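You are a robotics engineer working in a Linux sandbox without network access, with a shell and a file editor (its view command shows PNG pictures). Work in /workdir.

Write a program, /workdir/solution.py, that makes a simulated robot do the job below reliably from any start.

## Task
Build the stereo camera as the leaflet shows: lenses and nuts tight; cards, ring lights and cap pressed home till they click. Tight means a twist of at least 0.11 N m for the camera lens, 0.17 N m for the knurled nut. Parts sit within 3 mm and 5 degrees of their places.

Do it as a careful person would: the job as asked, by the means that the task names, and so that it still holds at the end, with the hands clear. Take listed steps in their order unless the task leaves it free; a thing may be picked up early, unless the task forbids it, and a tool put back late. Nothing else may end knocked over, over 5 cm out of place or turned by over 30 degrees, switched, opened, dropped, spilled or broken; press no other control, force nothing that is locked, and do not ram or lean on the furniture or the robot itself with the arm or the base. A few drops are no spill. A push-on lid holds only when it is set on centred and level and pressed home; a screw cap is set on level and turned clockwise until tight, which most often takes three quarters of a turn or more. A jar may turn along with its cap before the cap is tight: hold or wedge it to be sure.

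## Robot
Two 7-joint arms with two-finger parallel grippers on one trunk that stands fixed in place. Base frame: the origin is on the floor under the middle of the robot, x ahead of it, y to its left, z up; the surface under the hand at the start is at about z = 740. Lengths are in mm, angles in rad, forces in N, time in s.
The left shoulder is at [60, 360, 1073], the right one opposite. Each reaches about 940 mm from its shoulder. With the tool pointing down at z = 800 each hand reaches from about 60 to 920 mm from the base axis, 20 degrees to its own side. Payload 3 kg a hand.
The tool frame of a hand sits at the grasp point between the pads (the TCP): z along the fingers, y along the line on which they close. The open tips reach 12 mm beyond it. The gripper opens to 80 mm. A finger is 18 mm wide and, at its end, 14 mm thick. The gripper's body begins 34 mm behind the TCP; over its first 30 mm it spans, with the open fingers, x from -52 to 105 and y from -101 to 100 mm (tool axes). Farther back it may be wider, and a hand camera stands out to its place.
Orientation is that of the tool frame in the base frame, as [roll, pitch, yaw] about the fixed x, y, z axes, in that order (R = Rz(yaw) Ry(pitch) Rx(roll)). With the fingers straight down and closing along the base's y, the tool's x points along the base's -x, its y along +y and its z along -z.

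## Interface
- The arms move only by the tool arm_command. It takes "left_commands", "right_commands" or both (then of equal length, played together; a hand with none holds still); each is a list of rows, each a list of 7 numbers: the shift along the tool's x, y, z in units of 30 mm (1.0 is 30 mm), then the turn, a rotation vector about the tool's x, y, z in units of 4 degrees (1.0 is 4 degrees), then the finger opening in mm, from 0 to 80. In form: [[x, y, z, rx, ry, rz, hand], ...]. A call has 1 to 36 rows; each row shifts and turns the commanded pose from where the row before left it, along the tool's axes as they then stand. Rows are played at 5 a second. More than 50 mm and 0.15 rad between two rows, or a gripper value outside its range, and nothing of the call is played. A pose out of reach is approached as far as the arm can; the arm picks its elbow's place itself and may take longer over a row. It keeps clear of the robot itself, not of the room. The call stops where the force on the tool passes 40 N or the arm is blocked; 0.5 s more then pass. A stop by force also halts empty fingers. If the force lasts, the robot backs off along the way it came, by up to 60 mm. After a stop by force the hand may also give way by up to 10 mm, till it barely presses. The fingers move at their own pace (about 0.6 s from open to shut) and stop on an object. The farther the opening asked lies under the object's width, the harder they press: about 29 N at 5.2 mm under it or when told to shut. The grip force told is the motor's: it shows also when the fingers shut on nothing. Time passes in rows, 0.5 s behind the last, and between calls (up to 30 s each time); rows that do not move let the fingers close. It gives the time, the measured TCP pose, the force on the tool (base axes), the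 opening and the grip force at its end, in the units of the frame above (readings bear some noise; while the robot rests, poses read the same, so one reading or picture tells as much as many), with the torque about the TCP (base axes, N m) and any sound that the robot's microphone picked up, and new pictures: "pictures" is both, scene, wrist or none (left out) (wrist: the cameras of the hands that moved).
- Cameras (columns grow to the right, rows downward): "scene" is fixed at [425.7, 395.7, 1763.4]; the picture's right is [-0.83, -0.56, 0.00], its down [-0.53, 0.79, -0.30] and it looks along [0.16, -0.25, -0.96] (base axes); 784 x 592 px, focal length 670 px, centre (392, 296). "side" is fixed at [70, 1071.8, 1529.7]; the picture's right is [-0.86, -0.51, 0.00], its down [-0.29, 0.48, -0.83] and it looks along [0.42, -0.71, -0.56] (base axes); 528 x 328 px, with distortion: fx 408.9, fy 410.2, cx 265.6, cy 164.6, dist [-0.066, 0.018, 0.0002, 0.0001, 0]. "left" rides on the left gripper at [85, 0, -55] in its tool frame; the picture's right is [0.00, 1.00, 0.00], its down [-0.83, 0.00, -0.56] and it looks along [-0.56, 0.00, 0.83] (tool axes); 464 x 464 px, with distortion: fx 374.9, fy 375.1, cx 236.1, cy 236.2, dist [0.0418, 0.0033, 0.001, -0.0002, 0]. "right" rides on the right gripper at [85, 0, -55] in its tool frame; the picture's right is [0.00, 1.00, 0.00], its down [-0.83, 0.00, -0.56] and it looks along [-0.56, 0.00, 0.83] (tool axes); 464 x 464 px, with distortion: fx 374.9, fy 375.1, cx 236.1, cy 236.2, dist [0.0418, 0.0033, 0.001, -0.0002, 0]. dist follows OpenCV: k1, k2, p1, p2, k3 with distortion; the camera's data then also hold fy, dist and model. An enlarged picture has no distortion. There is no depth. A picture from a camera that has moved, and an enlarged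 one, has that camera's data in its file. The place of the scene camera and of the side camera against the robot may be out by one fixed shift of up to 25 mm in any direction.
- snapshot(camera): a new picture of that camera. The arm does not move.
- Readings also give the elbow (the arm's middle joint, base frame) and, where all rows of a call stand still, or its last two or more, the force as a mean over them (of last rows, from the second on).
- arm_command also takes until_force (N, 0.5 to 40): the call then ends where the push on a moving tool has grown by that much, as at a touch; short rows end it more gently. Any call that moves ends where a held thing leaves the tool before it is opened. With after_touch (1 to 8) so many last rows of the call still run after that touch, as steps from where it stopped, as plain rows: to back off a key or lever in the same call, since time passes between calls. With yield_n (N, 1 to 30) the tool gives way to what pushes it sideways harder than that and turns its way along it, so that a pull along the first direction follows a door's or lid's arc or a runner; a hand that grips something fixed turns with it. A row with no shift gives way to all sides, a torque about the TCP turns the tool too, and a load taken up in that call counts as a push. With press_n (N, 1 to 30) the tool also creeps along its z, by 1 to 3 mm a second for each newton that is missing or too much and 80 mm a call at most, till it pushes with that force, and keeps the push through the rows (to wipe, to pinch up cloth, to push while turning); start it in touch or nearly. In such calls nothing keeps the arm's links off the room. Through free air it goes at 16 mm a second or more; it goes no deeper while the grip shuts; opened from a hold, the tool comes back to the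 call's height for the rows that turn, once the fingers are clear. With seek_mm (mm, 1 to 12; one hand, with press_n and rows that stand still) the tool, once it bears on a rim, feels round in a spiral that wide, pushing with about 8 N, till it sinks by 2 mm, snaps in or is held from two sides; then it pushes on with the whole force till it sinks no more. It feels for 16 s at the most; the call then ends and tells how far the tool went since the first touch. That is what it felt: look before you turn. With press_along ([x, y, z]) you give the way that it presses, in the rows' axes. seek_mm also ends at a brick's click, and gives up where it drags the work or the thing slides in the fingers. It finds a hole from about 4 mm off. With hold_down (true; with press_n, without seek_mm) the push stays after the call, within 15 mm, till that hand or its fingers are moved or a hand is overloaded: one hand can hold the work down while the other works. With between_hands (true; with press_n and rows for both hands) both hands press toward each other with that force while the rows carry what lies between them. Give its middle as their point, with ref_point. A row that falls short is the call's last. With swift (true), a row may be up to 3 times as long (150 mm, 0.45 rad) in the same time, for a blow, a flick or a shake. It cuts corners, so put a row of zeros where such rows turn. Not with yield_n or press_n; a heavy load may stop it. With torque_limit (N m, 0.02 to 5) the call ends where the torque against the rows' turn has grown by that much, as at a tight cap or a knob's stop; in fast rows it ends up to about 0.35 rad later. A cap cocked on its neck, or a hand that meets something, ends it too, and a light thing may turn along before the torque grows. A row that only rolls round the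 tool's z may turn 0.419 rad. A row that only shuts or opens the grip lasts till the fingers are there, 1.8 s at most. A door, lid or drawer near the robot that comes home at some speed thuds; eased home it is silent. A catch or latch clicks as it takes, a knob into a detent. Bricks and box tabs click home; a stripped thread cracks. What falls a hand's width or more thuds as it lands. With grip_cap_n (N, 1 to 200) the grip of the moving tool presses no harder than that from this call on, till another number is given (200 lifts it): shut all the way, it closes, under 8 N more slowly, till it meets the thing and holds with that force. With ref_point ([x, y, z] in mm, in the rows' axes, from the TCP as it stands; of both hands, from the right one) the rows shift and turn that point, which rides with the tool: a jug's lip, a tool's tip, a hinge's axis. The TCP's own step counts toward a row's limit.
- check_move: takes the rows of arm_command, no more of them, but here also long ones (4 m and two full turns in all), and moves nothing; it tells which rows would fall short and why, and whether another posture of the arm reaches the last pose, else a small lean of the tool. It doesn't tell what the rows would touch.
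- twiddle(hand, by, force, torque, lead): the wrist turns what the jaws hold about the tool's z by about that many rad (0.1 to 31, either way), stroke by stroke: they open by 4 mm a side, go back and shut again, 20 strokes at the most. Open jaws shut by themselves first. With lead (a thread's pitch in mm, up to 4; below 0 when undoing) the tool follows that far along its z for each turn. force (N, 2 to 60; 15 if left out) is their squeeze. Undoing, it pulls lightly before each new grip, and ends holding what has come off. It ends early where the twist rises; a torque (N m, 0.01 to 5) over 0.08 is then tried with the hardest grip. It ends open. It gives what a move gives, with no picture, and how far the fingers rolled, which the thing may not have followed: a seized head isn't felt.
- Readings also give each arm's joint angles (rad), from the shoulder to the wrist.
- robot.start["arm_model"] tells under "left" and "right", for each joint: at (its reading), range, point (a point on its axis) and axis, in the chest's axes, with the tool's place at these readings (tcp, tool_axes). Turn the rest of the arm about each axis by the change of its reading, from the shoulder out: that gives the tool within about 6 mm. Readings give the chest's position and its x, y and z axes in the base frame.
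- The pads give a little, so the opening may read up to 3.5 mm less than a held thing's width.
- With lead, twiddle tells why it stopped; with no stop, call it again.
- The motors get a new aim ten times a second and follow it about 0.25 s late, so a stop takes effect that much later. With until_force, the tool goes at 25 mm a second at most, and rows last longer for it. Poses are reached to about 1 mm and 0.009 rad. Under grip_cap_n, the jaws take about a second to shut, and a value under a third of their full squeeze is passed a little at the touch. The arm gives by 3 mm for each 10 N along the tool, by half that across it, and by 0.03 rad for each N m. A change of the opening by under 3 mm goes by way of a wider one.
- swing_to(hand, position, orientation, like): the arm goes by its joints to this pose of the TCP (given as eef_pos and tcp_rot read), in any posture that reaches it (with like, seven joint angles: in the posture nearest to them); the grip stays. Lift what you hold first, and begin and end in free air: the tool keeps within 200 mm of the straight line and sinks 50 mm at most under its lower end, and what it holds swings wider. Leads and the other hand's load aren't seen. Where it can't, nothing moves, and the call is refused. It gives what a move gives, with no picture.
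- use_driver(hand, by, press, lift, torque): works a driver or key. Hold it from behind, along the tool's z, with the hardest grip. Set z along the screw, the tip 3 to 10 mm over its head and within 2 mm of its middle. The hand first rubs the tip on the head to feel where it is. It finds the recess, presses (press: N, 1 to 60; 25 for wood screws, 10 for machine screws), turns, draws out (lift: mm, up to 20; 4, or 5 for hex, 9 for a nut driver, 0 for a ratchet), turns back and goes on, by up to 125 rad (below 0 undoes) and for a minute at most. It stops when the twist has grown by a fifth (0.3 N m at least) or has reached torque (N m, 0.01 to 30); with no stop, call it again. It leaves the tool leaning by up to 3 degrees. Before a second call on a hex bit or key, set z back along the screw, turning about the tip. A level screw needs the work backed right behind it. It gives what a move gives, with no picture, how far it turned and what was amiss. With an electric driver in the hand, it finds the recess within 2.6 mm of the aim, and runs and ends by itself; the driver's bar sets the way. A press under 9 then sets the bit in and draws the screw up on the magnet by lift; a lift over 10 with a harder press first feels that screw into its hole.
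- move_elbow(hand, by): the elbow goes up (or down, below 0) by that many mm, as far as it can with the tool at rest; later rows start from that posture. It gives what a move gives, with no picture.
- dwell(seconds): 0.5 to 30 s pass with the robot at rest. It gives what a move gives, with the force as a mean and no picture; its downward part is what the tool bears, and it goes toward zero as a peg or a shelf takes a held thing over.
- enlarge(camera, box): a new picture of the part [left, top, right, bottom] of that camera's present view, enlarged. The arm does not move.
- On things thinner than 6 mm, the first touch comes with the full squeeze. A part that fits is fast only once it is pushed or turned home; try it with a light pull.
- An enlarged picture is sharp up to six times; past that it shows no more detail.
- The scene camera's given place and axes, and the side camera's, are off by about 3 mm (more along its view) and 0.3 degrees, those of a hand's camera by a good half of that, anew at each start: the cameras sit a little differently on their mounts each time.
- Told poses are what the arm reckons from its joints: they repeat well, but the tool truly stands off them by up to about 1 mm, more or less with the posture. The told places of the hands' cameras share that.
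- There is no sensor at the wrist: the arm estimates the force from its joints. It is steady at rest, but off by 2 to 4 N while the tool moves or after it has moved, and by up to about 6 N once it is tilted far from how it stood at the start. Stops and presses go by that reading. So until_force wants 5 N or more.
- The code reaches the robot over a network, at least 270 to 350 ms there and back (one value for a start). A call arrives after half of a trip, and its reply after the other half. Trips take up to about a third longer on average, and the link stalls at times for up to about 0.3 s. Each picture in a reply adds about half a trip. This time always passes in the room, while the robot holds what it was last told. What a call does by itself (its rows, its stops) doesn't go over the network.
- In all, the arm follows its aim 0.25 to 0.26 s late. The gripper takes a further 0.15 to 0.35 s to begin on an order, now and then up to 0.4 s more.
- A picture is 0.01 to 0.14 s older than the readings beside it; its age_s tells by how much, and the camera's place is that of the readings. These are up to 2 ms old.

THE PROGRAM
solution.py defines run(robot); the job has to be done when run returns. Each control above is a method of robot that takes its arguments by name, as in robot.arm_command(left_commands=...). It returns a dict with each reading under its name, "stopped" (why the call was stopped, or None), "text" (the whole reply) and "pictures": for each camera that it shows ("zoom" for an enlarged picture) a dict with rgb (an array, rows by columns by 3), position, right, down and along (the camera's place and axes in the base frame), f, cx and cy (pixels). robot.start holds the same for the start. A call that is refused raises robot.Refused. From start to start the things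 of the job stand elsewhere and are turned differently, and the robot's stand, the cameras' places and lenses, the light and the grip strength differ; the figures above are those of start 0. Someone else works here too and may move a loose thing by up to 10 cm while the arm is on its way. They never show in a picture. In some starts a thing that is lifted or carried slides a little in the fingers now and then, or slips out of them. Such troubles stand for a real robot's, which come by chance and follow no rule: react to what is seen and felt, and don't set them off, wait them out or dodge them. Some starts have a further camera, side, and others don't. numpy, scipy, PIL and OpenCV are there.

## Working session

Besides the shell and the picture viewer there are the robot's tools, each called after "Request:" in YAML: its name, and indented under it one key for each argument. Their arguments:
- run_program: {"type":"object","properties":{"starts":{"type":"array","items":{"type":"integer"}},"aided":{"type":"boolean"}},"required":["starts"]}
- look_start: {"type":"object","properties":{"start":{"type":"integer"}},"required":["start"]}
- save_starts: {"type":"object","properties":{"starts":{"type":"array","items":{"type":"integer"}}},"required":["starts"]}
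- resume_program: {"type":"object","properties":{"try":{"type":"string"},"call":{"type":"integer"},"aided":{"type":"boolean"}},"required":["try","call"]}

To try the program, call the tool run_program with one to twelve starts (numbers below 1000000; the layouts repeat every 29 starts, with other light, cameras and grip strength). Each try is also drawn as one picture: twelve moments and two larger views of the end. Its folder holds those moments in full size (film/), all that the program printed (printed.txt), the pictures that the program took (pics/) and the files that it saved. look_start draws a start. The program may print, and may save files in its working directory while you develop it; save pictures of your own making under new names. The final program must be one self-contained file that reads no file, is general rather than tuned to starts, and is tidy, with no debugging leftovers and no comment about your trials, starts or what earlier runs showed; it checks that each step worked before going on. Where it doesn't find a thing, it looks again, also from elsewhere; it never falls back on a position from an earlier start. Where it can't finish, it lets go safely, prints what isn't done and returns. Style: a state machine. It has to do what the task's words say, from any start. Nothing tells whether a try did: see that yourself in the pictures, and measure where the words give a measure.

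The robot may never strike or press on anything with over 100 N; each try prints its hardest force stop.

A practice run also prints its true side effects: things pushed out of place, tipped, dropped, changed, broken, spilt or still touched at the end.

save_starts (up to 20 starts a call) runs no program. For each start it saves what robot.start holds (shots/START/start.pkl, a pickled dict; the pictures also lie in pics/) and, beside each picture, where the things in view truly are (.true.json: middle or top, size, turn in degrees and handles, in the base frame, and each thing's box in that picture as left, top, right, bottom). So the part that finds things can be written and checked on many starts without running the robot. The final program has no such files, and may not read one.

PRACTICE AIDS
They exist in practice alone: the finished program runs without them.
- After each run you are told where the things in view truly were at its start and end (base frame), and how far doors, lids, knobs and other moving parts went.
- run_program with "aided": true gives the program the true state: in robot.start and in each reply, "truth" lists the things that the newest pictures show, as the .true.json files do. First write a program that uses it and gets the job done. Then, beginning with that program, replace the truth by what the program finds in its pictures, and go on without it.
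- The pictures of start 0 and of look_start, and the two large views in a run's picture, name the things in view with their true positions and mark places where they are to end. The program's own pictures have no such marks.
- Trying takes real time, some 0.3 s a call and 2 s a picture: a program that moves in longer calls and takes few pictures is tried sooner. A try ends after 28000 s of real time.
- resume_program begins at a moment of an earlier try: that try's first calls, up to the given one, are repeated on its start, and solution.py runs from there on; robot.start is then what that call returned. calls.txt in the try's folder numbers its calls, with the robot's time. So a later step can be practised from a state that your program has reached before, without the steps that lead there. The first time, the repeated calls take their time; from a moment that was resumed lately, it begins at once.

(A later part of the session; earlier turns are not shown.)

```bash
cd /workdir && cat src/c_survey.py src/c_tumbled.py
```

```text
# ---------------------------------------------------------------------------------------------
# Finding things on the table
# ---------------------------------------------------------------------------------------------

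CELL = 4.0
GRID = np.dstack(np.meshgrid(np.arange(340, 1140, CELL), np.arange(-680, 840, CELL), indexing='ij'))
HIDDEN = -1
CAST = np.array([0.12, 0.05])   # the hue that grey things have once a picture is balanced
LEAFLET_WIDTH, LEAFLET_SLOPE, LEAFLET_HEIGHT = 410.0, 60.0, 270.0

# The colours told apart in wide views, each with the least share of its full depth that counts.
HUES = {'table': 0.9, 'grey': 1.0, 'red': 0.45, 'orange': 0.7, 'gold': 0.6, 'yellow': 0.85,
        'green': 0.6, 'blue': 0.9, 'purple': 0.55}
MARKS = {
    'base': ('grey', 'black', 'green', 'blue'), 'hood': ('yellow', 'gold'),
    'green card': ('green',), 'blue card': ('blue',), 'ring light': ('grey',),
    'projector': ('gold', 'yellow'), 'cube': ('red',), 'filter': ('purple',), 'cap': ('orange',),
    'nut': ('grey',), 'lens': ('black',),
}
SYMMETRY = {'base': 360, 'hood': 180, 'green card': 180, 'blue card': 180, 'projector': 180,
            'cube': 90}


def is_any(labels, *colours):
    return np.isin(labels, [COLOURS.index(name) for name in colours])


def balanced(tones):
    """A picture's tones, with the table's blue taken as the measure of the light."""
    bluish = (tones[..., 2] - tones[..., 0] > 0.3) & (tones[..., 1] - tones[..., 0] > 0.15)
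    return tones - np.median(tones[bluish], axis=0) + TONES[0] if bluish.mean() > 0.05 else tones


def sort_colours(view):
    """Labels each pixel with a colour."""
    tones = balanced(view.tones)
    chroma, misfits = np.diff(tones, axis=2), []
    for name, palest in HUES.items():
        hue = np.diff(TONES[COLOURS.index(name)])
        depth = np.clip(chroma @ hue / (hue @ hue), palest, 1.2)
        misfits.append(np.linalg.norm(chroma - depth[..., None] * hue, axis=2))
    labels = np.array([COLOURS.index(name) for name in HUES])[np.argmin(misfits, axis=0)]
    shade = cv2.morphologyEx(tones[..., 1], cv2.MORPH_BLACKHAT, np.ones((45, 45), np.uint8))
    dark = (shade * misfits[0] > 0.055) & (tones[..., 2] < TONES[0, 2] - 0.3)
    labels[dark & is_any(labels, 'table', 'grey', 'blue')] = COLOURS.index('black')
    return labels


def leaflet_board(foot, yaw, width):
    """The leaflet on its stand; it leans away from the robot along `yaw`."""
    cuts = np.linspace(0, LEAFLET_HEIGHT / np.sin(np.radians(LEAFLET_SLOPE)), 25)
    return Thing('leaflet', np.array([*foot, TABLE]), turn(Z, yaw) @ turn(Y, 90 - LEAFLET_SLOPE),
                 [block('white', 30, width, low, high, x=15) for low, high in zip(cuts, cuts[1:])])


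class Survey:
    """Wide views of the table, and the search for things in them."""

    def __init__(self, views):
        self.views, self.labels = views, [sort_colours(view) for view in views]
        for view, labels in zip(self.views, self.labels):
            coarse = np.dstack(np.meshgrid(*[np.arange(2, n, 4) for n in labels.shape[::-1]]))
            hand = is_any(view.render(coarse.reshape(-1, 2), [])[0], 'hand')
            hand = cv2.dilate(hand.reshape(coarse.shape[:2]).astype(np.uint8), np.ones((3, 3)))
            hand = cv2.resize(hand, labels.shape[::-1], interpolation=cv2.INTER_NEAREST)
            labels[hand > 0] = HIDDEN
        self.tabletop = self._tabletop()

    def _tabletop(self):
        """The cells of the grid that lie within the outline of the table."""
        bare = (self.share(('table',), TABLE) > 0.6).astype(np.uint8)
        bare = cv2.morphologyEx(bare, cv2.MORPH_OPEN, np.ones((7, 7), np.uint8))
        patches = cv2.findContours(bare, cv2.RETR_EXTERNAL, cv2.CHAIN_APPROX_SIMPLE)[0]
        if patches:
            cv2.fillConvexPoly(bare, cv2.convexHull(max(patches, key=cv2.contourArea)), 2)
        return cv2.erode(bare, np.ones((5, 5), np.uint8)) == 2

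    def explain(self, thing, pad=2.0):
        """Blanks out a thing that has been found, so that it is not taken for another."""
        for view, labels in zip(self.views, self.labels):
            mask = np.zeros(labels.shape, np.uint8)
            for solid in thing.solids:
                pixels, depth = view.project(thing.to_room(solid.grown(pad).edges(X * 1e3, 3.0)[0]))
                if (depth > 10).any():
                    cv2.fillConvexPoly(mask, cv2.convexHull(pixels[depth > 10].astype(np.int32)), 1)
            labels[mask > 0] = HIDDEN

    def share(self, colours, z):
        """For each cell of the grid at height z, the share of views that show these colours."""
        marked, seen = np.zeros((2, *GRID.shape[:2]), np.float32)
        for view, labels in zip(self.views, self.labels):
            pixels = view.project(np.dstack([GRID, np.full(GRID.shape[:2], z)]))[0]
            masks = np.dstack([is_any(labels, *colours), labels != HIDDEN])
            flat = cv2.remap(cv2.blur(masks.astype(np.float32), (3, 3)),
                             pixels.clip(-9, 9999).astype(np.float32), None, cv2.INTER_LINEAR)
            marked, seen = marked + flat[..., 0], seen + flat[..., 1]
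        return marked / np.maximum(seen, 0.5)

    def spots(self, model, count):
        """The likeliest places and turns for a thing, judged by its colours alone."""
        share = self.share(MARKS[model.kind], model.middle[2])
        length, width = np.ptp(model.outline(), axis=0)[:2] / 2
        is_long = length > 50
        if not is_long:
            length = width = (length + width) / 2 + 1
        size = int((length + 20) / CELL)
        cells = np.dstack(np.meshgrid(*[np.arange(-size, size + 1) * CELL] * 2, indexing='ij'))
        yaws, answers = np.arange(0, 180, 5) if is_long else [0], []
        for yaw in yaws:
            own = np.abs(cells @ turn(Z, yaw)[:2, :2])
            off = ((own - [length, width]).max(2) if is_long
                   else np.linalg.norm(own, axis=2) - length)
            core, rim = off < 0, (off > 5) & (off < 20)
            kernel = core / core.sum() - 0.9 * rim / rim.sum()
            answers.append(cv2.filter2D(share, -1, kernel.astype(np.float32)))
        best, which = np.max(answers, axis=0) * self.tabletop, np.argmax(answers, axis=0)
        for _ in range(count):
            cell = np.unravel_index(best.argmax(), best.shape)
            if best[cell] < 0.1:
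                return
            yield GRID[cell], yaws[which[cell]] if is_long else None
            best[np.linalg.norm(GRID - GRID[cell], axis=2) < 22] = 0

    def best_view(self, thing, scene):
        """The view that shows the thing most fully and largest."""
        def merit(view):
            pixels, depth = view.project(thing.outline(10.0))
            free = view.inside(pixels, 6) & (view.render(pixels, scene)[1] > depth - 15)
            return free.mean() ** 4 * view.focal / np.linalg.norm(thing.middle - view.eye)
        return max(self.views, key=merit)

    def colour_match(self, thing):
        """How well the views show the thing's main colour on it and table around it."""
        inner, outer = [], []
        for view, labels in zip(self.views, self.labels):
            corners = view.project(thing.outline())[0]
            margin = 10 * view.focal / np.linalg.norm(thing.middle - view.eye)
            pixels = np.linspace(corners.min(0) - margin, corners.max(0) + margin, 40)
            pixels = np.dstack(np.meshgrid(*pixels.T)).reshape(-1, 2)
            pixels = pixels[view.inside(pixels)]
            seen = labels[tuple(np.rint(pixels[:, ::-1]).astype(int).T)]
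            colour = view.render(pixels, [thing])[0][seen != HIDDEN]
            marked = is_any(seen[seen != HIDDEN], *MARKS[thing.kind])
            inner += list(marked[is_any(colour, thing.body.colour)])
            outer += list(marked[is_any(colour, 'table')])
        if min(len(inner), len(outer)) < 15:
            return 0.0
        return float(np.clip((np.mean(inner) - 1.5 * np.mean(outer)) / 0.6, 0, 1))

    def confirm(self, thing, scene, spread, degrees):
        """Fits a thing in its best view and tells how well its edges match."""
        view = self.best_view(thing, scene)
        score, count = fit([view], [thing], scene, on_table(thing, spread, degrees))
        return score * min(1.0, count / (150 if thing.is_long else 20))

    def still_shows(self, thing, scene):
        """Whether a thing that was found before is still where it was."""
        copy = thing.copy()
        score = self.confirm(copy, [other for other in scene if other is not thing], 2, 2)
        return (score > 0.4 and self.colour_match(copy) > 0.4
                and np.abs(copy.corners() - thing.corners()).max() < 6)

    def find(self, model, wanted, scene):
        """Up to `wanted` further things that rest as `model` does, each with how sure it is."""
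        found = []
        for place, yaw in self.spots(model, wanted + 3) if wanted else ():
            period = SYMMETRY.get(model.kind, 360) if model.axes[2, 2] > 0.9 else 360
            if yaw is not None:
                yaws, spread, degrees = np.arange(yaw, yaw + period, 180), 9, 2.5
            else:
                yaws, spread, degrees = [0] if model.looks_round else range(0, period, 30), 6, 8
            tries = []
            for angle in yaws:
                thing = model.moved([*(place - model.middle[:2]), 0])
                thing.shift(swivel(Z, angle), thing.middle)
                tries.append((self.confirm(thing, scene, spread, degrees), thing))
            score, thing = max(tries, key=lambda item: item[0])
            found.append((self.colour_match(thing) * np.sqrt(score), thing))
            found.sort(key=lambda item: -item[0])
            found = [item for k, item in enumerate(found) if all(
                item[1].distance(other.middle[None])[0] > 6 for _, other in found[:k])]
            if sum(sure > 0.8 for sure, _ in found) >= wanted:
                break
        return found[:wanted]

    def leaflet(self):
        """The leaflet, found by the line where its paper meets the table."""
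        paper = self.share(('grey',), TABLE) > 0.6
        table = self.share(('table',), TABLE) > 0.6
        wide = cv2.blur(paper.astype(np.float32), (15, 15)) > 0.5
        points = GRID[np.roll(table, 2, 0) & paper & np.roll(wide, -7, 0) & (GRID[..., 0] > 820)]
        lines = [(yaw, x, own[np.abs(own[:, 0] - x) < 5, 1])
                 for yaw in np.arange(-30, 30.1, 1.0) for own in [points @ turn(Z, yaw)[:2, :2]]
                 for x in np.unique(np.round(own[:, 0] / CELL) * CELL)]
        yaw, x, along = max(lines, key=lambda line: len(line[2]), default=(0, 0, []))
        if len(along) < 15:
            return None
        foot = turn(Z, yaw)[:2, :2] @ [x - 2, (along.min() + along.max()) / 2]
        return leaflet_board(foot, yaw, max(np.ptp(along), 2 * LEAFLET_WIDTH - np.ptp(along)))


# ---------------------------------------------------------------------------------------------
# Telling how a part lies
# ---------------------------------------------------------------------------------------------

def spread_directions(count):
    z, a = np.linspace(-1, 1, count + 2)[1:-1], np.arange(count) * np.pi * (3 - np.sqrt(5))
    return np.c_[np.sqrt(1 - z * z) * np.cos(a), np.sqrt(1 - z * z) * np.sin(a), z]


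DIRECTIONS = spread_directions(240)
ANY_ATTITUDES = Rotation.random(2500, random_state=0).as_matrix()
RESTS = np.array([turn(Z, yaw) @ face for face in Rotation.create_group('O').as_matrix()
                  for yaw in np.arange(0, 90, 1.2)])


def tipping(start, end):
    """The shortest turn that takes one direction to another."""
    axis = np.cross(start, end)
    angle = np.arctan2(np.linalg.norm(axis), start @ end)
    return turn(unit(axis) if axis.any() else unit(np.cross(start, [1, 2, 3])), np.degrees(angle))


@lru_cache(None)
def aspects(kind):
    """A part as seen from each direction: points about its middle, their colours and their area."""
    model = standing(kind, 0, 0, z=1e4)
    size, seen = np.linalg.norm(model.bounds.half), []
    pixels = np.array(list(product(np.linspace(-1, 1, 50), repeat=2))) * size
    for direction in DIRECTIONS:
        right, down, along = tipping(Z, -direction).T
        view = View(dict(rgb=np.zeros((3, 3, 3)), position=model.middle - 6 * size * along,
                         right=right, down=down, along=along, f=6 * size, cx=0, cy=0))
        colour, depth = view.render(pixels, [model])
        hits = np.flatnonzero(colour)
        some = hits[np.linspace(0, len(hits) - 1, 160).astype(int)]
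        seen.append((view.eye + view.rays(pixels[some]) * depth[some, None] - model.middle,
                     colour[some], len(hits) * (size / 24.5) ** 2 / len(some)))
    return tuple(np.array(part) for part in zip(*seen))


class Evidence:
    """What a view shows, set against what the known things would make it show."""
    STRIDE = 2

    def __init__(self, view, scene, tabletop):
        self.view = view
        tones = balanced(view.tones)[::self.STRIDE, ::self.STRIDE]
        rows, columns = np.indices(tones.shape[:2])
        pixels = np.c_[columns.ravel(), rows.ravel()] * self.STRIDE
        colour, depth = view.render(pixels, scene)
        cells = np.rint((view.on_level(pixels, TABLE)[:, :2] - GRID[0, 0]) / CELL).astype(int)
        on_top = np.pad(tabletop, 1)[tuple((cells + 1).clip(0, np.array(tabletop.shape) + 1).T)]
        known = np.where(colour == 0, on_top, ~is_any(colour, 'hand')).reshape(rows.shape)
        unlike = np.array([self.unlike(tones, tone) for tone in TONES])
        self.gains = (unlike[colour.reshape(rows.shape), rows, columns] - unlike) * known
        self.depth = depth.reshape(rows.shape)

    @staticmethod
    def unlike(tones, tone):
        """From 0 to 1, how unlikely each pixel is to show this colour in some light or shade."""
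        chroma, hue = np.diff(tones, axis=2) - CAST, np.diff(tone)
        depth = np.clip(chroma @ hue / (hue @ hue + 1e-9), 0.6, 1.0)
        light = np.maximum(np.abs(tones.mean(2) - tone.mean() + 0.05) - 0.55, 0)
        misfit = np.linalg.norm(chroma - depth[..., None] * hue, axis=2) + 0.4 * light
        leeway = 0.15 if (tone == TONES[0]).all() else 0.25 + 0.15 * np.linalg.norm(hue)
        return np.clip(misfit / leeway, 0, 1)

    def lookup(self, points):
        """Where points fall in the picture, and whether nothing known hides them."""
        pixels, depth = self.view.project(points)
        last = np.array(self.depth.shape[::-1]) - 1
        cells = np.rint(pixels / self.STRIDE).astype(int).clip(0, last)
        rows, columns = cells[..., 1], cells[..., 0]
        return rows, columns, self.view.inside(pixels) & (depth < self.depth[rows, columns] + 3)

    def gain(self, points, colours):
        """For each point, how much better its colour explains the picture than what is known."""
        rows, columns, shows = self.lookup(points)
        return shows * self.gains[colours, rows, columns]

    def trace(self, points, kind):
        """For each point, how much it shows of any of a part's colours, above all the main ones."""
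        colours, counts = np.unique(aspects(kind)[1], return_counts=True)
        gains = self.gains[colours] * np.sqrt(counts / counts.max())[:, None, None]
        rows, columns, shows = self.lookup(points)
        return shows * gains.max(0)[rows, columns]

    def support(self, kind, middles, axes):
        """The area of the picture, in square mm, that each of many poses of a part explains."""
        points, colours, areas = aspects(kind)
        which = (np.einsum('ni,nij->nj', self.view.eye - middles, axes) @ DIRECTIONS.T).argmax(1)
        points = middles[:, None] + points[which] @ axes.transpose(0, 2, 1)
        return self.gain(points, colours[which]).sum(1) * areas[which]


def resting(thing, up, floor=TABLE):
    """The thing laid down where it is, with the direction `up` made vertical."""
    thing = thing.copy()
    thing.shift(np.r_[0, 0, 0, Rotation.from_matrix(tipping(up, Z)).as_rotvec()], thing.middle)
    thing.position[2] += floor - thing.corners()[:, 2].min()
    return thing


def top_face(thing):
    """The direction in the room that would point up if the thing settled as it lies."""
    x, y, along = thing.axes.T
    sides = [unit(Z - along * along[2])] if thing.is_round else [x, y, -x, -y]
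    return max([along, -along] + (sides if abs(along[2]) < 0.9 else []), key=lambda face: face[2])


def likeliest_place(kind, views, scene, tabletop, mirages):
    """Where the colours of a part show that nothing known accounts for, and how clearly."""
    ground, half = Ground(scene), np.sort(standing(kind, 0, 0).bounds.half)
    floors, total, seen = ground.heights[ground.cells(GRID)], 0, 0
    points = np.dstack([GRID, floors + half[0]])
    for view in views:
        evidence = Evidence(view, scene, tabletop)
        total, seen = total + evidence.trace(points, kind), seen + evidence.lookup(points)[2]
    merit = np.maximum(total, 0) / np.maximum(seen, 1.5)
    merit = cv2.GaussianBlur(merit, (0, 0), half[1] / CELL / 2)
    leaflet = Ground([thing for thing in scene if thing.kind == 'leaflet'])
    is_possible = (floors < TABLE + 110) & (leaflet.heights[leaflet.cells(GRID)] < TABLE + 15)
    merit *= credit(GRID, kind, mirages) * is_possible
    cell = np.unravel_index(merit.argmax(), merit.shape)
    return merit[cell], Thing(kind, np.r_[GRID[cell], floors[cell]], np.eye(3), certainty=GUESSED)


def credit(places, kind, mirages):
    """How far a sighting at each place is to be believed, after those that proved false."""
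    count = sum(np.linalg.norm(places[..., :2] - mirage.middle[:2], axis=-1) < 35
                for mirage in mirages if mirage.kind == kind)
    return 0.4 ** count


def centre_of(guess, evidence, ground):
    """The place near a guess, on the table or on some thing, that most shows a part's colours."""
    half, ticks = np.sort(guess.bounds.half), np.arange(-48, 49, 4)
    offsets = np.array(list(product(ticks, ticks, np.arange(half[0], min(half[2], 45) + 12, 5))))
    middles = offsets + [*guess.middle[:2], TABLE]
    raised = middles + np.outer(ground.heights[ground.cells(middles)] - TABLE, Z)
    middles = np.vstack([middles, raised[raised[:, 2] > middles[:, 2]]])
    ball = DIRECTIONS[::4] * half[1] * np.resize([1.0, 0.4, 0.8, 0.6], (60, 1))
    merit = sum(e.trace(middles[:, None] + ball, guess.kind).mean(1) for e in evidence)
    return middles[(merit - np.linalg.norm((middles - guess.middle)[:, :2], axis=1) / 150).argmax()]


def settle(thing, views, scene):
    """Fits a thing in all six ways, then lays it flat if that suits the views as well."""
    swing = 120 / np.linalg.norm(thing.bounds.half)
    ways = ([slide(axis, 2) for axis in np.eye(3)]
            + [swivel(axis, swing) for axis in thing.axes.T[:2 if thing.is_round else 3]])
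    for _ in range(2):
        score, count = fit(views, [thing], scene, ways, False)
    lowest = thing.corners()[:, 2].min()
    is_raised = lowest > TABLE + 3
    flat = resting(thing, top_face(thing), lowest if is_raised else TABLE)
    gap = np.abs(flat.corners() - thing.corners()).max()
    if gap < 6:
        ways = on_table(flat, 2, swing) + [slide(Z, 2)] * int(is_raised)
        flat_score, flat_count = fit(views, [flat], scene, ways, False)
        if flat_score > score - (0.2 if gap < 3 else 0.05):
            return flat, flat_score + 0.05, flat_count
    return thing, score, count


def identify(guess, views, scene, tabletop):
    """How a part lies near a guessed place, in whatever attitude. Also gives how sure that is."""
    kind, random = guess.kind, np.random.default_rng(0)
    evidence = [Evidence(view, scene, tabletop) for view in views]
    half, size = guess.bounds.half, np.linalg.norm(guess.bounds.half)
    strides = np.r_[np.maximum(half / 4, 4), 7 / np.sqrt(size ** 2 - half ** 2) ** 0.95]
    corners = guess.to_own(guess.corners()) - guess.bounds.centre

    def support(middles, axes):
        sunk = np.maximum(TABLE - 1 - middles[:, 2] - (axes[:, 2] @ corners.T).min(1), 0)
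        return sum(e.support(kind, middles, axes) for e in evidence) - 8 * size * sunk

    def improve(middle, axes, strides):
        for scale in 0.8 ** np.arange(11):
            steps = random.normal(size=(70, 6)) * scale * strides
            middles, turns = middle + steps[:, :3] @ axes.T, Rotation.from_rotvec(steps[:, 3:])
            best = np.argsort(support(middles, axes @ turns.as_matrix()))[-7:]
            middle, axes = middles[best].mean(0), axes @ turns[best].mean().as_matrix()
        return support(middle[None], axes[None])[0], middle, axes

    attitudes = np.concatenate([RESTS, ANY_ATTITUDES])
    scatter = random.normal(size=(len(attitudes), 3, 1)) * np.where(half > 100, 30, 2.5)[:, None]
    middles = centre_of(guess, evidence, Ground(scene)) + (attitudes @ scatter)[..., 0]
    middles[:len(RESTS):2, 2] = TABLE - (RESTS[::2, 2] @ corners.T).min(1)
    merit, tries = support(middles, attitudes), []
    for _ in range(10):
        best = merit.argmax()
        tries.append(improve(middles[best], attitudes[best], strides))
        change = attitudes[best].T @ attitudes
        twist = np.degrees(np.arctan2(change[:, 1, 0], change[:, 0, 0]))
        is_alike = (change[:, 2, 2] > 0.8) & (np.abs(wrap(twist, SYMMETRY.get(kind, 1))) < 30)
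        merit[is_alike] = -np.inf
    tries.sort(key=lambda item: -item[0])
    most, middle, axes = tries[0]
    flipped = improve(middle, axes @ turn(Y, 180), strides * np.repeat([0.5, 0.2], 3))
    found = []
    for _, middle, axes in tries[:3] + [flipped]:
        if kind == 'filter' and axes[2, 2] < 0:     # it is the same either way up
            axes = axes @ turn(Y, 180)
        thing = guess.placed(middle - axes @ guess.bounds.centre, axes)
        thing, score, count = settle(thing, views, scene)
        area = support(thing.middle[None], thing.axes[None])[0]
        rank = (score - 0.3) * count * np.clip(area / max(most, 1), 0, 1)
        found.append((rank, score, area, thing))
    _, score, area, thing = max(found, key=lambda item: item[0])
    return score * np.clip(area / (20 * len(views) * aspects(kind)[2].min()), 0, 1), thing
```

```bash
cd /workdir && cat src/z_debug.py; cat exp_drag.py; cat seg.sh; cat t24.py; ls runs | grep 035
```

```text
# ===== development hooks =====
import pickle, time, traceback
LOG = open('log.txt', 'w')
CALLS = [0]
TRUTH = {}
NAME = {'camera base': 'base', 'camera cube': 'cube', 'pattern projector': 'projector', 'camera hood': 'hood', 'lens filter': 'filter', 'image card': 'green card', 'power card': 'blue card', 'camera lens': 'lens', 'knurled nut': 'nut', 'ring light': 'ring light', 'projector cap': 'cap'}
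VIEWS = []
def log(*a):
    LOG.write(' '.join(str(np.round(x, 2).tolist()) if isinstance(x, (np.ndarray, float, np.floating)) else str(x) for x in a) + '\n'); LOG.flush()
class Spy:
    def __init__(s, r): s.r = r; s.start = r.start; s.Refused = r.Refused; s.last = r.start
    def __getattr__(s, name):
        def call(**k):
            out = getattr(s.r, name)(**k); CALLS[0] += 1
            if 't' in out: s.last = out
            if out.get('truth'): TRUTH['now'] = out['truth']
            if name == 'arm_command':
                h = 'left' if 'left_commands' in k else 'right'
                log('   .', CALLS[0], out['t'], h[0], len(k[h + '_commands']), {a[:5]: b for a, b in k.items() if 'comm' not in a and a not in ('swift', 'press_along')} or '', out[h + '_eef_pos'], 'F', out[h + '_wrist_force'], 'Tz', out[h + '_wrist_torque'][2], 'w', out[h + '_grip_width'], out[h + '_grip_force'], 'q', np.round(out[h + '_joint angles'], 1).tolist(),
                    [l[:150].replace('the force on the tool changed by as much as was asked', 'force') for l in out['text'].split('\n') if l and not l.startswith(('left_', 'right_', 'chest', 't:', 'left joints', 'right joints'))] or '')
            if name == 'swing_to': log('   swing', CALLS[0], out['t'], k['hand'], out[k['hand'] + '_eef_pos'], out[k['hand'] + '_joint angles'], out['stopped'])
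            if name == 'twiddle': log('   . twiddle', CALLS[0], out['t'], out['fingers rolled'], out['strokes'], out['stopped'], out[k['hand'] + '_eef_pos'])
            if name == 'check_move' and 'would fall short' in out['text']: log('   check', out['text'][:400])
            return out
        return call
def truth_near(thing):
    c = [t for t in TRUTH.get('now', []) if NAME.get(t['name']) == thing.kind]
    if not c: return ''
    t = min(c, key=lambda t: np.linalg.norm(np.array(t['centre']) - thing.middle))
    return 'truth %s yaw %s tilt %s foot %s' % (t['centre'], t['yaw'], t['tilt'], t['foot_top_z'][0])
_fit = fit
def fit(views, group, scene, ways, search=True, focus=None):
    p, a = group[0].position.copy(), group[0].axes.copy()
    r = _fit(views, group, scene, ways, search, focus)
    import sys
    who = sys._getframe(1).f_code.co_name
    if who not in ('confirm', 'calibrate', 'settle'):
        g = group[0]
        log('      fit', who, g.kind, len(group), 'score %.2f n %d' % r, 'moved', g.position - p, Rotation.from_matrix(g.axes @ a.T).as_rotvec(degrees=True), 'at', g.position, round(g.yaw, 1), truth_near(g))
    return r
_identify, _likeliest = identify, likeliest_place
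def identify(guess, *a):
    sure, t = _identify(guess, *a); log('   identify', t.kind, 'sure %.2f' % sure, t.middle, 'lean', round(t.lean), 'guess', guess.middle, truth_near(t)); return sure, t
def likeliest_place(kind, views, *a):
    merit, t = _likeliest(kind, views, *a); log('   likeliest', kind, len(views), 'merit %.2f' % merit, t.middle, truth_near(t)); return merit, t
_look = Arm.look
def look(s):
    v = _look(s); VIEWS.append((CALLS[0], s.side, v.rgb, v.focal, v.centre, v.eye.copy(), v.axes.copy(), s.measured, float(s.reading('grip_width')), TRUTH.get('now')))
    log('   look', len(VIEWS) - 1, s.measured)
    return v
Arm.look = look
def wrap_state(name):
    f = getattr(Builder, name)
    def g(s):
        log('==', name, s.robot.last['t'], len(s.mounted))
        t0 = time.process_time()
        try: r = f(s)
        except Exception as e:
            if 'no way' in str(e): s.setbacks += 4
            log('!!', name, type(e).__name__, e, '' if isinstance(e, Setback) else traceback.format_exc()); raise
        if name == 'choose' and s.move and r.__name__ in ('sight', 'approach'):
            m = s.move; log('   plan', m.arm.side, m.part.kind, 'drag' if m.is_drag else 'resume' if m.is_resumed else 'step' if m.is_step else 'tumble' if m.is_tumble else 'relocate', m.width, m.pick, '->', m.place, 'cost', m.cost, 'cpu', time.process_time() - t0)
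        if name == 'survey': log('   found', [(t.kind[:5] + '?!!'[t.certainty] * (t.certainty != 1), *t.position[:2].round().astype(int).tolist(), round(t.yaw)) for t in s.scene if t not in s.mounted], 'missing', s.missing)
        if name == 'calibrate': log('   mounts', *[np.r_[a.mount[:3], np.degrees(a.mount[3:])] for a in s.arms])
        if s.stale: log('   STALE')
        return r
    g.__name__ = name
    setattr(Builder, name, g)
for n in STATES_TO_LOG: wrap_state(n)
def run(robot):
    b = Builder(Spy(robot))
    try: b.run()
    finally:
        log('end', b.robot.last['t'], len(b.mounted))
        pickle.dump([(v[0], v[1], cv2.imencode('.png', v[2])[1]) + v[3:] for v in VIEWS], open('views.pkl', 'wb'))

# harness: forced drags
_run, _next, _product = run, Planner.next_move, product
FORCE = set()
def next_move(s, seat):
    global product
    n = len(s.camera) - 1
    if n in FORCE:
        FORCE.discard(n)
        def product(*a, **k):
            items = list(_product(*a, **k))
            if a and isinstance(a[0], tuple) and a[0] == (50, 90, 140):
                items = [items[i] for i in RNG.permutation(16)]
            return items
        m = s.dragging(seat); product = _product
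        log('   forced drag', n, bool(m))
        if m: return m
    return _next(s, seat)
Planner.next_move = next_move
def run(robot):
    global RNG
    key = np.array(robot.start['pictures']['scene']['position'])
    RNG = np.random.default_rng(int(abs(key.sum()) * 10))
    if np.abs(key - [994, -158, 1756]).max() < 2: Planner.forestalling = lambda s: None
    elif np.abs(key - [981, -80, 1770]).max() > 2: FORCE.update([RNG.choice([1, 2]), RNG.choice([3, 5, 7]), RNG.choice([8, 9]), RNG.choice([10, 12, 14])])
    log('   force', FORCE)
    _run(robot)
#!/bin/bash
# seg.sh run from to [width] [q]
if [ -n "$5" ]; then Q='s/XXXX//'; else Q='s/ q \[[^]]*\]//'; fi
sed -n "$2,$3p" runs/$1/log.txt | grep -v "fit best_fit" | sed -E "$Q; s/; the commanded pose.*//; s/ \((left|right) hand\)//; s/, /,/g; s/^ +/ /" | cut -c1-${4:-200}
from t12 import *
run=sys.argv[1]; V=views_of(run); ims=[]
for k in map(int,sys.argv[2:]):
    v=V[k]()[0]; im=v.rgb[:,:,::-1].copy(); cv2.putText(im,str(k),(4,18),0,.6,(0,255,255),2); ims.append(im)
while len(ims)%3: ims.append(0*ims[0])
cv2.imwrite('v/a.png',np.vstack([np.hstack(ims[i:i+3]) for i in range(0,len(ims),3)]))
035_start265
035_start276
035_start49
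035_start50
035_start51
035_start52
035_start53
035_start54
035_start55
035_start56
035_start57
035_start78
```

```bash
cd /workdir && sed -n 334,366p src/e_plan.py; sed -n 300,320p src/f_build.py; grep -n -E "^(!!|end|   (plan|identify|likeliest|force))" runs/035_start55/log.txt | cut -c1-220 | tail -50
```

```text
        yaws = thing.yaw + grip.across + stroke / 2 + np.arange(-720, 720, grip.period)
        yaws = yaws[np.abs(yaws - arm.bearing(thing.position) - np.mean(arm.twist_range)) < 185]
        poses = np.array([grip.pose(thing, yaw, tilt) for yaw in yaws
                          for tilt in ([thread.tilt] if thread else grip.tilts)])
        opening = grip.width + (WIDE if purpose == 'pick' else LOOSE)
        costs = np.max([self.strain(arm, screwed(poses, back), opening, ground, purpose)
                        for back in np.linspace(0, stroke, 1 + int(stroke / 15))], axis=0)
        best, symmetry = {}, min(SYMMETRY.get(thing.kind, 1), 180)
        for cost, pose in zip(costs, poses):
            lie = (pose[4], round(pose[3] - thing.yaw) % symmetry)
            if cost < best.get(lie, (np.inf,))[0]:
                best[lie] = (cost, pose)
        return best

    def can_pick(self, part, ground):
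        return any(self.holds(arm, GRIPS[part.kind][0], part, ground, 'pick') for arm in self.arms)

    def seatings(self, seat, ground):
        grip = GRIPS[seat.kind][0]
        return [(cost, arm, pose) for arm in self.arms
                for cost, pose in self.holds(arm, grip, seat, ground, 'seat').values()]

    def seat_cost(self, seat, ground):
        return min((cost for cost, _, _ in self.seatings(seat, ground)), default=np.inf)

    def resumption(self, part, seat):
        """A move that takes hold of a part in its seat again, to fasten it."""
        ground = Ground(without(self.things, part))
        return cheapest(Move(arm, GRIPS[part.kind][0].width, part,
                             np.r_[pose[:3] + part.position - seat.position, pose[3:]],
                             seat, pose, cost, is_step=True, is_resumed=True)
                        for cost, arm, pose in self.seatings(seat, ground))


    def examine(self):
        """Looks at a part from three sides to tell how it lies."""
        guess = next(thing for thing in self.loose if thing.certainty == GUESSED)
        arm = min(self.arms, key=lambda arm: np.linalg.norm(arm.shoulder - guess.middle))
        is_far = np.linalg.norm((arm.shoulder - guess.middle)[:2]) > 760
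        middle, spread = (0, 55) if is_far else (np.mean(arm.twist_range), 115)
        twists = middle + np.array([spread, 0, -spread]) + (0, 25, -25)[self.setbacks % 3]
        size = np.linalg.norm(guess.bounds.half)
        offset = [min(20 - 0.6 * size, 0), 0, 50 + 1.3 * size]
        views = [self.look_from(arm, [*guess.middle + turn(Z, yaw) @ offset, yaw, 0, 0])
                 for yaw in arm.bearing(guess.middle) + twists]
        seat = self.seat()
        if seat.distance(guess.middle[None])[0] < 20 and guess.kind != 'hood':
            self.locate_assembly(views[1], seat)
        sure, part = identify(guess, views, without(self.scene, guess), self.tabletop)
        seat = self.seat()
        if sure < (0.35 if has_entered(part, seat) else 0.5):
            self.strike_off(guess)
        self.loose.remove(guess)
        if has_entered(part, seat):
1:   force {np.int64(8), np.int64(1), np.int64(10), np.int64(7)}
34:   plan left green card step 9.7 [823.68, 356.6, 784.0, 0.58, 0.0, 0.0] -> [743.89, 114.94, 791.0, -0.35, 0.0, 0.0] cost 0.65 cpu 0.39
73:   forced drag 1 False
74:   plan left blue card step 9.7 [823.96, 416.59, 784.0, 2.02, 0.0, 0.0] -> [743.48, 39.67, 790.88, -0.35, 0.0, 0.0] cost 0.78 cpu 0.37
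113:   plan left hood relocate 21.8 [836.13, 114.05, 832.18, -15.95, -10.0, 0.0] -> [628.0, 544.0, 832.18, -15.95, -10.0, 0.0] cost 14.69 cpu 0.64
136:   plan left projector step 33.8 [641.95, 123.72, 777.0, -123.35, 0.0, 0.0] -> [743.65, 77.31, 788.91, -90.26, 0.0, 0.0] cost 0.26 cpu 0.2
174:   plan left cube step 29.7 [583.12, 115.3, 765.0, -53.74, 0.0, 0.0] -> [744.1, 152.79, 777.25, -90.37, 0.0, 0.0] cost 0.15 cpu 0.21
212:   plan left cube step 29.7 [845.98, 484.17, 766.38, -146.91, 10.0, 0.0] -> [742.92, 2.49, 778.52, -90.38, 10.0, 0.0] cost 3.07 cpu 0.17
250:   plan left lens step 29.2 [620.65, -25.03, 772.5, -90.0, 0.0, 0.0] -> [744.23, 152.31, 817.56, -20.35, 0.0, 0.0] cost 0.17 cpu 0.25
259:!! grasp Setback the fingers did not get hold of the lens 
290:   identify lens sure 0.64 [655.87, 51.35, 755.65] lean 0 guess [623.55, -25.64, 755.65] truth [656.0, 51.0, 755.0] yaw -85.0 tilt 0 foot 740.0
292:   plan left lens step 29.2 [653.89, 47.08, 772.5, -135.0, 0.0, 0.0] -> [743.49, 151.19, 817.56, -20.32, 0.0, 0.0] cost 2.35 cpu 0.23
308:   identify lens sure 0.11 [655.59, 49.85, 755.65] lean 0 guess [653.89, 47.08, 755.65] truth [656.0, 51.0, 755.0] yaw -85.0 tilt 0 foot 740.0
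309:!! examine Setback the lens is not where it was thought to be 
340:   identify lens sure 0.89 [644.99, -103.12, 755.65] lean 0 guess [644.86, -103.12, 755.65] truth [646.0, -103.0, 755.0] yaw -25.0 tilt 0 foot 740.0
342:   plan left lens step 29.2 [644.99, -103.12, 772.5, -82.22, 0.0, 0.0] -> [743.73, 150.99, 817.56, -20.29, 0.0, 0.0] cost 0.14 cpu 0.27
387:   plan left lens step 29.2 [655.87, 51.35, 772.5, -9.29, 0.0, 0.0] -> [742.96, 2.26, 817.37, -35.36, 0.0, 0.0] cost 0.84 cpu 0.13
431:   forced drag 7 True
432:   plan left projector drag 33.8 [743.61, 77.31, 788.82, -90.35, 0.0, 0.0] -> [653.61, 77.31, 788.82, -90.35, 0.0, 0.0] cost 0.14 cpu 0.18
464:   plan left hood step 53.8 [628.11, 543.62, 805.0, -90.82, 0.0, 0.0] -> [653.56, 77.03, 816.82, -89.61, 0.0, 0.0] cost 0.28 cpu 0.11
505:   forced drag 8 True
506:   plan left hood drag 53.8 [654.09, 78.05, 817.21, -89.63, 0.0, 0.0] -> [704.09, 78.05, 817.21, -89.63, 0.0, 0.0] cost 0.13 cpu 0.3
538:   plan left nut step 24.2 [739.14, 388.65, 757.23, -10.0, -26.0, 0.0] -> [700.55, 217.59, 774.44, -51.7, -26.0, 0.0] cost 8.36 cpu 0.23
605:   plan left nut relocate 24.2 [650.55, 276.05, 754.5, -50.0, 0.0, 0.0] -> [604.0, -56.0, 754.5, -100.0, 0.0, 0.0] cost 16.48 cpu 0.61
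630:   plan right nut step 24.2 [603.61, -55.79, 757.23, 29.98, -26.0, 0.0] -> [703.33, -61.61, 773.93, 128.81, -26.0, 0.0] cost 8.41 cpu 0.16
659:!! set_down Setback the nut does not go in 
685:!! set_down Setback the nut does not go in 
711:!! set_down Setback the nut does not go in 
760:   plan right nut step 24.2 [604.61, -54.42, 757.23, 30.13, -26.0, 0.0] -> [701.9, -62.14, 774.1, 128.57, -26.0, 0.0] cost 14.41 cpu 0.13
788:!! set_down Setback the nut does not go in 
814:!! set_down Setback the nut does not go in 
840:!! set_down Setback the nut does not go in 
889:   plan right nut step 24.2 [603.5, -54.86, 757.23, 30.02, -26.0, 0.0] -> [701.62, -61.96, 774.12, 128.58, -26.0, 0.0] cost 20.42 cpu 0.8
917:!! set_down Setback the nut does not go in 
943:!! set_down Setback the nut does not go in 
969:!! set_down Setback the nut does not go in 
1018:   plan right nut step 24.2 [603.4, -54.61, 757.23, 30.27, -26.0, 0.0] -> [701.62, -62.19, 774.18, 128.52, -26.0, 0.0] cost 26.4 cpu 0.6
1046:!! set_down Setback the nut does not go in 
1072:!! set_down Setback the nut does not go in 
1098:!! set_down Setback the nut does not go in 
1147:   plan right nut step 24.2 [602.6, -54.88, 757.23, 30.12, -26.0, 0.0] -> [701.96, -62.11, 774.18, 128.54, -26.0, 0.0] cost 32.41 cpu 0.75
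1175:!! set_down Setback the nut does not go in 
1201:!! set_down Setback the nut does not go in 
1227:!! set_down Setback the nut does not go in 
1276:   plan right nut step 24.2 [602.36, -55.14, 757.23, 30.03, -26.0, 0.0] -> [702.02, -61.89, 774.17, 128.59, -26.0, 0.0] cost 38.41 cpu 0.76
1304:!! set_down Setback the nut does not go in 
1330:!! set_down Setback the nut does not go in 
1338:end 1513.0 9
```

```bash
cd /workdir && cat src/d_arm.py
```

```text
# ---------------------------------------------------------------------------------------------
# The arms
# ---------------------------------------------------------------------------------------------
# A pose is [x, y, z, yaw, tilt, roll]. At zero angles the fingers point down and close along y,
# with the camera on the robot's side. A tilt above zero raises the camera.

# Paces, in mm and degrees a row.
SWIFT, STEADY, LADEN, GUARDED, CREEP = (70, 16), (45, 8), (34, 8), (5, 4), (2, 1.5)
STROKE = (30, 21)
UPPER_ARM, FOREARM, FULL_STRETCH = 326.5, 392.5, 719.0
FREE_AIR = 1040                 # a height at which an arm may swing about
WOUND = 1.5                     # rad; joints turned further than this may run into their ends
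MISHAPS = ('left the tool', 'passed its limit', 'blocked')


class Setback(Exception):
    """A step did not go as planned."""


class OutOfReach(Setback):
    """An arm did not get to where it was sent."""


def tool_axes(poses):
    angles = np.asarray(poses)[..., [3, 5, 4]] + [0, 0, 180]
    return Rotation.from_euler('ZXY', angles, degrees=True).as_matrix()


def pose_from(position, axes, near_yaw):
    yaw, roll, tilt = Rotation.from_matrix(axes).as_euler('ZXY', degrees=True)
    return np.r_[position, near_yaw + wrap(yaw - near_yaw), wrap(tilt - 180), roll]


def at_height(pose, z):
    return np.r_[pose[:2], z, pose[3:]]


def screwed(pose, degrees):
    """The pose after a clockwise turn about the vertical through the TCP."""
    return pose - degrees * np.eye(6)[3]


def in_tool(thing, pose):
    axes = tool_axes(pose)
    return thing.placed((thing.position - pose[:3]) @ axes, axes.T @ thing.axes)


def in_room(load, pose):
    axes = tool_axes(pose)
    return load.placed(pose[:3] + axes @ load.position, axes @ load.axes)


def turned_about(pose, centre, degrees):
    """The pose after a turn about the vertical through `centre`."""
    place = centre[:2] + turn(Z, degrees)[:2, :2] @ (pose[:2] - centre[:2])
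    return np.r_[place, pose[2], pose[3] + degrees, pose[4:]]


class Arm:
    """One arm: collects rows, plays them, and keeps track of its pose and of what it holds."""

    def __init__(self, robot, side):
        self.robot, self.side, self.reply = robot, side, robot.start
        self.sign = 1 if side == 'left' else -1
        self.shoulder = np.array(robot.start['chest position']) + [60, 360 * self.sign, 0]
        self.twist_range = (-164 - 45 * self.sign, 164 - 45 * self.sign)
        self.rows, self.opening, self.clicked = [], 80.0, False
        self.mount, self.load = None, None
        self.take_bearings()

    def take_bearings(self):
        """Reads the pose afresh, counting the turns of the wrist from its last joint."""
        twist = self.sign * np.degrees(self.reading('joint angles')[6])
        self.pose = np.array([0, 0, 0, self.bearing(self.reading('eef_pos')) + twist, 0, 0])
        self.pose = self.measured

    def reading(self, name):
        return np.array(self.reply[f'{self.side}_{name}'], float)

    def grips(self, width):
        return abs(self.reading('grip_width') - width) < 2.5 and self.reading('grip_force') > 3

    @property
    def had_mishap(self):
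        return any(words in (self.reply.get('stopped') or '') for words in MISHAPS)

    @property
    def measured(self):
        axes = Rotation.from_euler('xyz', self.reading('tcp_rot')).as_matrix()
        return pose_from(self.reading('eef_pos'), axes, self.pose[3])

    @property
    def held(self):
        return in_room(self.load, self.measured)

    def pose_for(self, target, near):
        """The pose, close to `near`, that has the load upright at a target."""
        axes = tool_axes(near)
        axes = Rotation.from_rotvec(np.cross(axes @ self.load.axes[:, 2], Z)).as_matrix() @ axes
        if target.kind in SYMMETRY:
            yaw = self.load.placed(target.position, axes @ self.load.axes).yaw
            axes = turn(Z, wrap(target.yaw - yaw, min(SYMMETRY[target.kind], 180))) @ axes
        return pose_from(target.position - axes @ self.load.position, axes, near[3])

    def bearing(self, points):
        off = points[..., :2] - self.shoulder[:2]
        return np.degrees(np.arctan2(off[..., 1], off[..., 0]))

    def posture(self, poses):
        """For each pose: the stretch of the arm, the twist of its wrist, the wrist's place."""
        axes = tool_axes(poses)
        flange = poses[:, :3] - 207 * axes[:, :, 2] - self.shoulder

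        def outward(forearm):
            return unit(forearm - axes[:, :, 2] * (forearm * axes[:, :, 2]).sum(1, keepdims=True))

        wrist = flange - 88 * outward(flange)
        stretch, along = np.linalg.norm(wrist, axis=1), unit(wrist)
        bend = (stretch ** 2 + FOREARM ** 2 - UPPER_ARM ** 2) / (2 * stretch * FOREARM)
        bend = bend.clip(-1, 1)
        away = outward(along * bend[:, None]
                       - unit(Z - along * along[:, 2:]) * np.sqrt(1 - bend ** 2)[:, None])
        own, rough = np.einsum('ni,nij->nj', away, axes), poses[:, 3] - self.bearing(poses)
        twist = rough + wrap(np.degrees(np.arctan2(-own[:, 1], -own[:, 0])) - rough)
        return stretch, twist, self.shoulder + flange - 88 * away

    def drawn_in(self, poses):
        """The poses, those out of reach moved toward the shoulder."""
        poses = np.array(poses, float)
        for _ in range(4):
            excess = np.maximum(self.posture(poses)[0] - (FULL_STRETCH - 4), 0)
            poses[:, :2] -= unit(poses[:, :2] - self.shoulder[:2]) * excess[:, None]
        return poses

    def to(self, goal, pace=STEADY):
        """Adds the rows that lead to a pose."""
        change = goal - self.pose
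        count = max(np.linalg.norm(change[:3]) / pace[0], np.linalg.norm(change[3:]) / pace[1], 1)
        for pose in np.linspace(self.pose, goal, int(np.ceil(count - 1e-6)) + 1)[1:]:
            axes = tool_axes(self.pose)
            rotation = Rotation.from_matrix(axes.T @ tool_axes(pose)).as_rotvec(degrees=True)
            self.rows.append([*((pose - self.pose)[:3] @ axes / 30).tolist(),
                              *(rotation / 4).tolist(), self.opening])
            self.pose = pose
        return self

    def to_height(self, z, pace=STEADY):
        return self.to(at_height(self.pose, z), pace)

    def to_over(self, goal, height):
        """Moves level till it is over a pose, then down to `height` above it."""
        self.to(at_height(goal, self.pose[2]))
        self.to_height(min(self.pose[2], goal[2] + height), (25, 2)).play()

    def wait(self, count=1):
        self.rows += [[0.0] * 6 + [self.opening]] * count
        return self

    def grip(self, opening):
        self.opening = float(np.clip(opening, 0, 80))
        return self.wait()

    def play(self, **options):
        """Plays the rows collected. Only a move that feels its way may stop early."""
        rows, self.rows = self.rows, []
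        if 'press_n' in options:
            options['press_along'] = (-Z @ tool_axes(self.measured)).tolist()
        for first in range(0, len(rows), 36):
            self.reply = self.robot.arm_command(
                **{f'{self.side}_commands': rows[first:first + 36]}, **options)
            self.clicked |= any(line.startswith('heard') and ('snap' in line or 'click' in line)
                                for line in self.reply['text'].splitlines())
            if self.reply['stopped']:
                break
        feels = bool(options.keys() & {'until_force', 'press_n', 'torque_limit'})
        stopped, measured = self.reply['stopped'], self.measured
        if stopped or 'seek_mm' in options:
            self.pose = measured
        elif 'press_n' in options:
            self.pose[2] = measured[2] - 0.3 * options['press_n']
        elif not feels:
            slack = np.array([0.8, 0.8, 0.8, 0.5, 0.5, 0.5])
            self.pose = measured + np.clip(self.pose - measured, -slack, slack)
        if self.load and (self.reading('grip_width') < 4 or self.reading('grip_force') < 3):
            raise Setback(f'the {self.load.kind} has left the fingers')
        if stopped and (not feels or self.had_mishap):
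            raise Setback(f'the {self.side} arm was {stopped.split(";")[0]}')
        return bool(stopped)

    def twiddle(self, **options):
        """Turns what stands between the fingers. Tells whether it reached the torque asked for."""
        self.reply = self.robot.twiddle(hand=self.side, **options)
        self.opening = float(self.reading('grip_width'))
        self.take_bearings()
        return 'torque asked' in (self.reply['stopped'] or '')

    @property
    def winding(self):
        """How far the joints that turn about the arm's length are from their middle."""
        return np.abs(self.reading('joint angles')[[0, 2, 4]])

    def unwind(self, pose):
        """Rises into free air and swings over a pose, in the posture that the arm began with."""
        self.to_height(max(self.pose[2], FREE_AIR), LADEN).play()
        pose = self.drawn_in([at_height(pose, FREE_AIR)])[0]
        self.reply = self.robot.swing_to(
            hand=self.side, position=pose[:3].tolist(),
            orientation=Rotation.from_matrix(tool_axes(pose)).as_euler('xyz').tolist(),
            like=list(self.robot.start[f'{self.side}_joint angles']))
        self.take_bearings()

    def reaches(self, poses):
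        """Asks the robot whether the arm could go through these poses from where it stands."""
        start = self.pose
        for pose in poses:
            self.to(pose, (200, 30))
        rows, self.rows, self.pose = self.rows[:36], [], start
        reply = self.robot.check_move(**{f'{self.side}_commands': rows})
        return 'would fall short' not in reply['text']

    def look(self):
        """A new picture of the hand's camera."""
        width = self.robot.start['pictures'][self.side]['rgb'].shape[1]
        picture = self.robot.enlarge(camera=self.side, box=[0, 0, width, width])['pictures']['zoom']
        pose, opening = self.measured, float(self.reading('grip_width'))
        hand = Thing('hand', pose[:3], tool_axes(pose), fingers(opening, 1))
        return View(picture, hand, np.zeros(6) if self.mount is None else self.mount)
```

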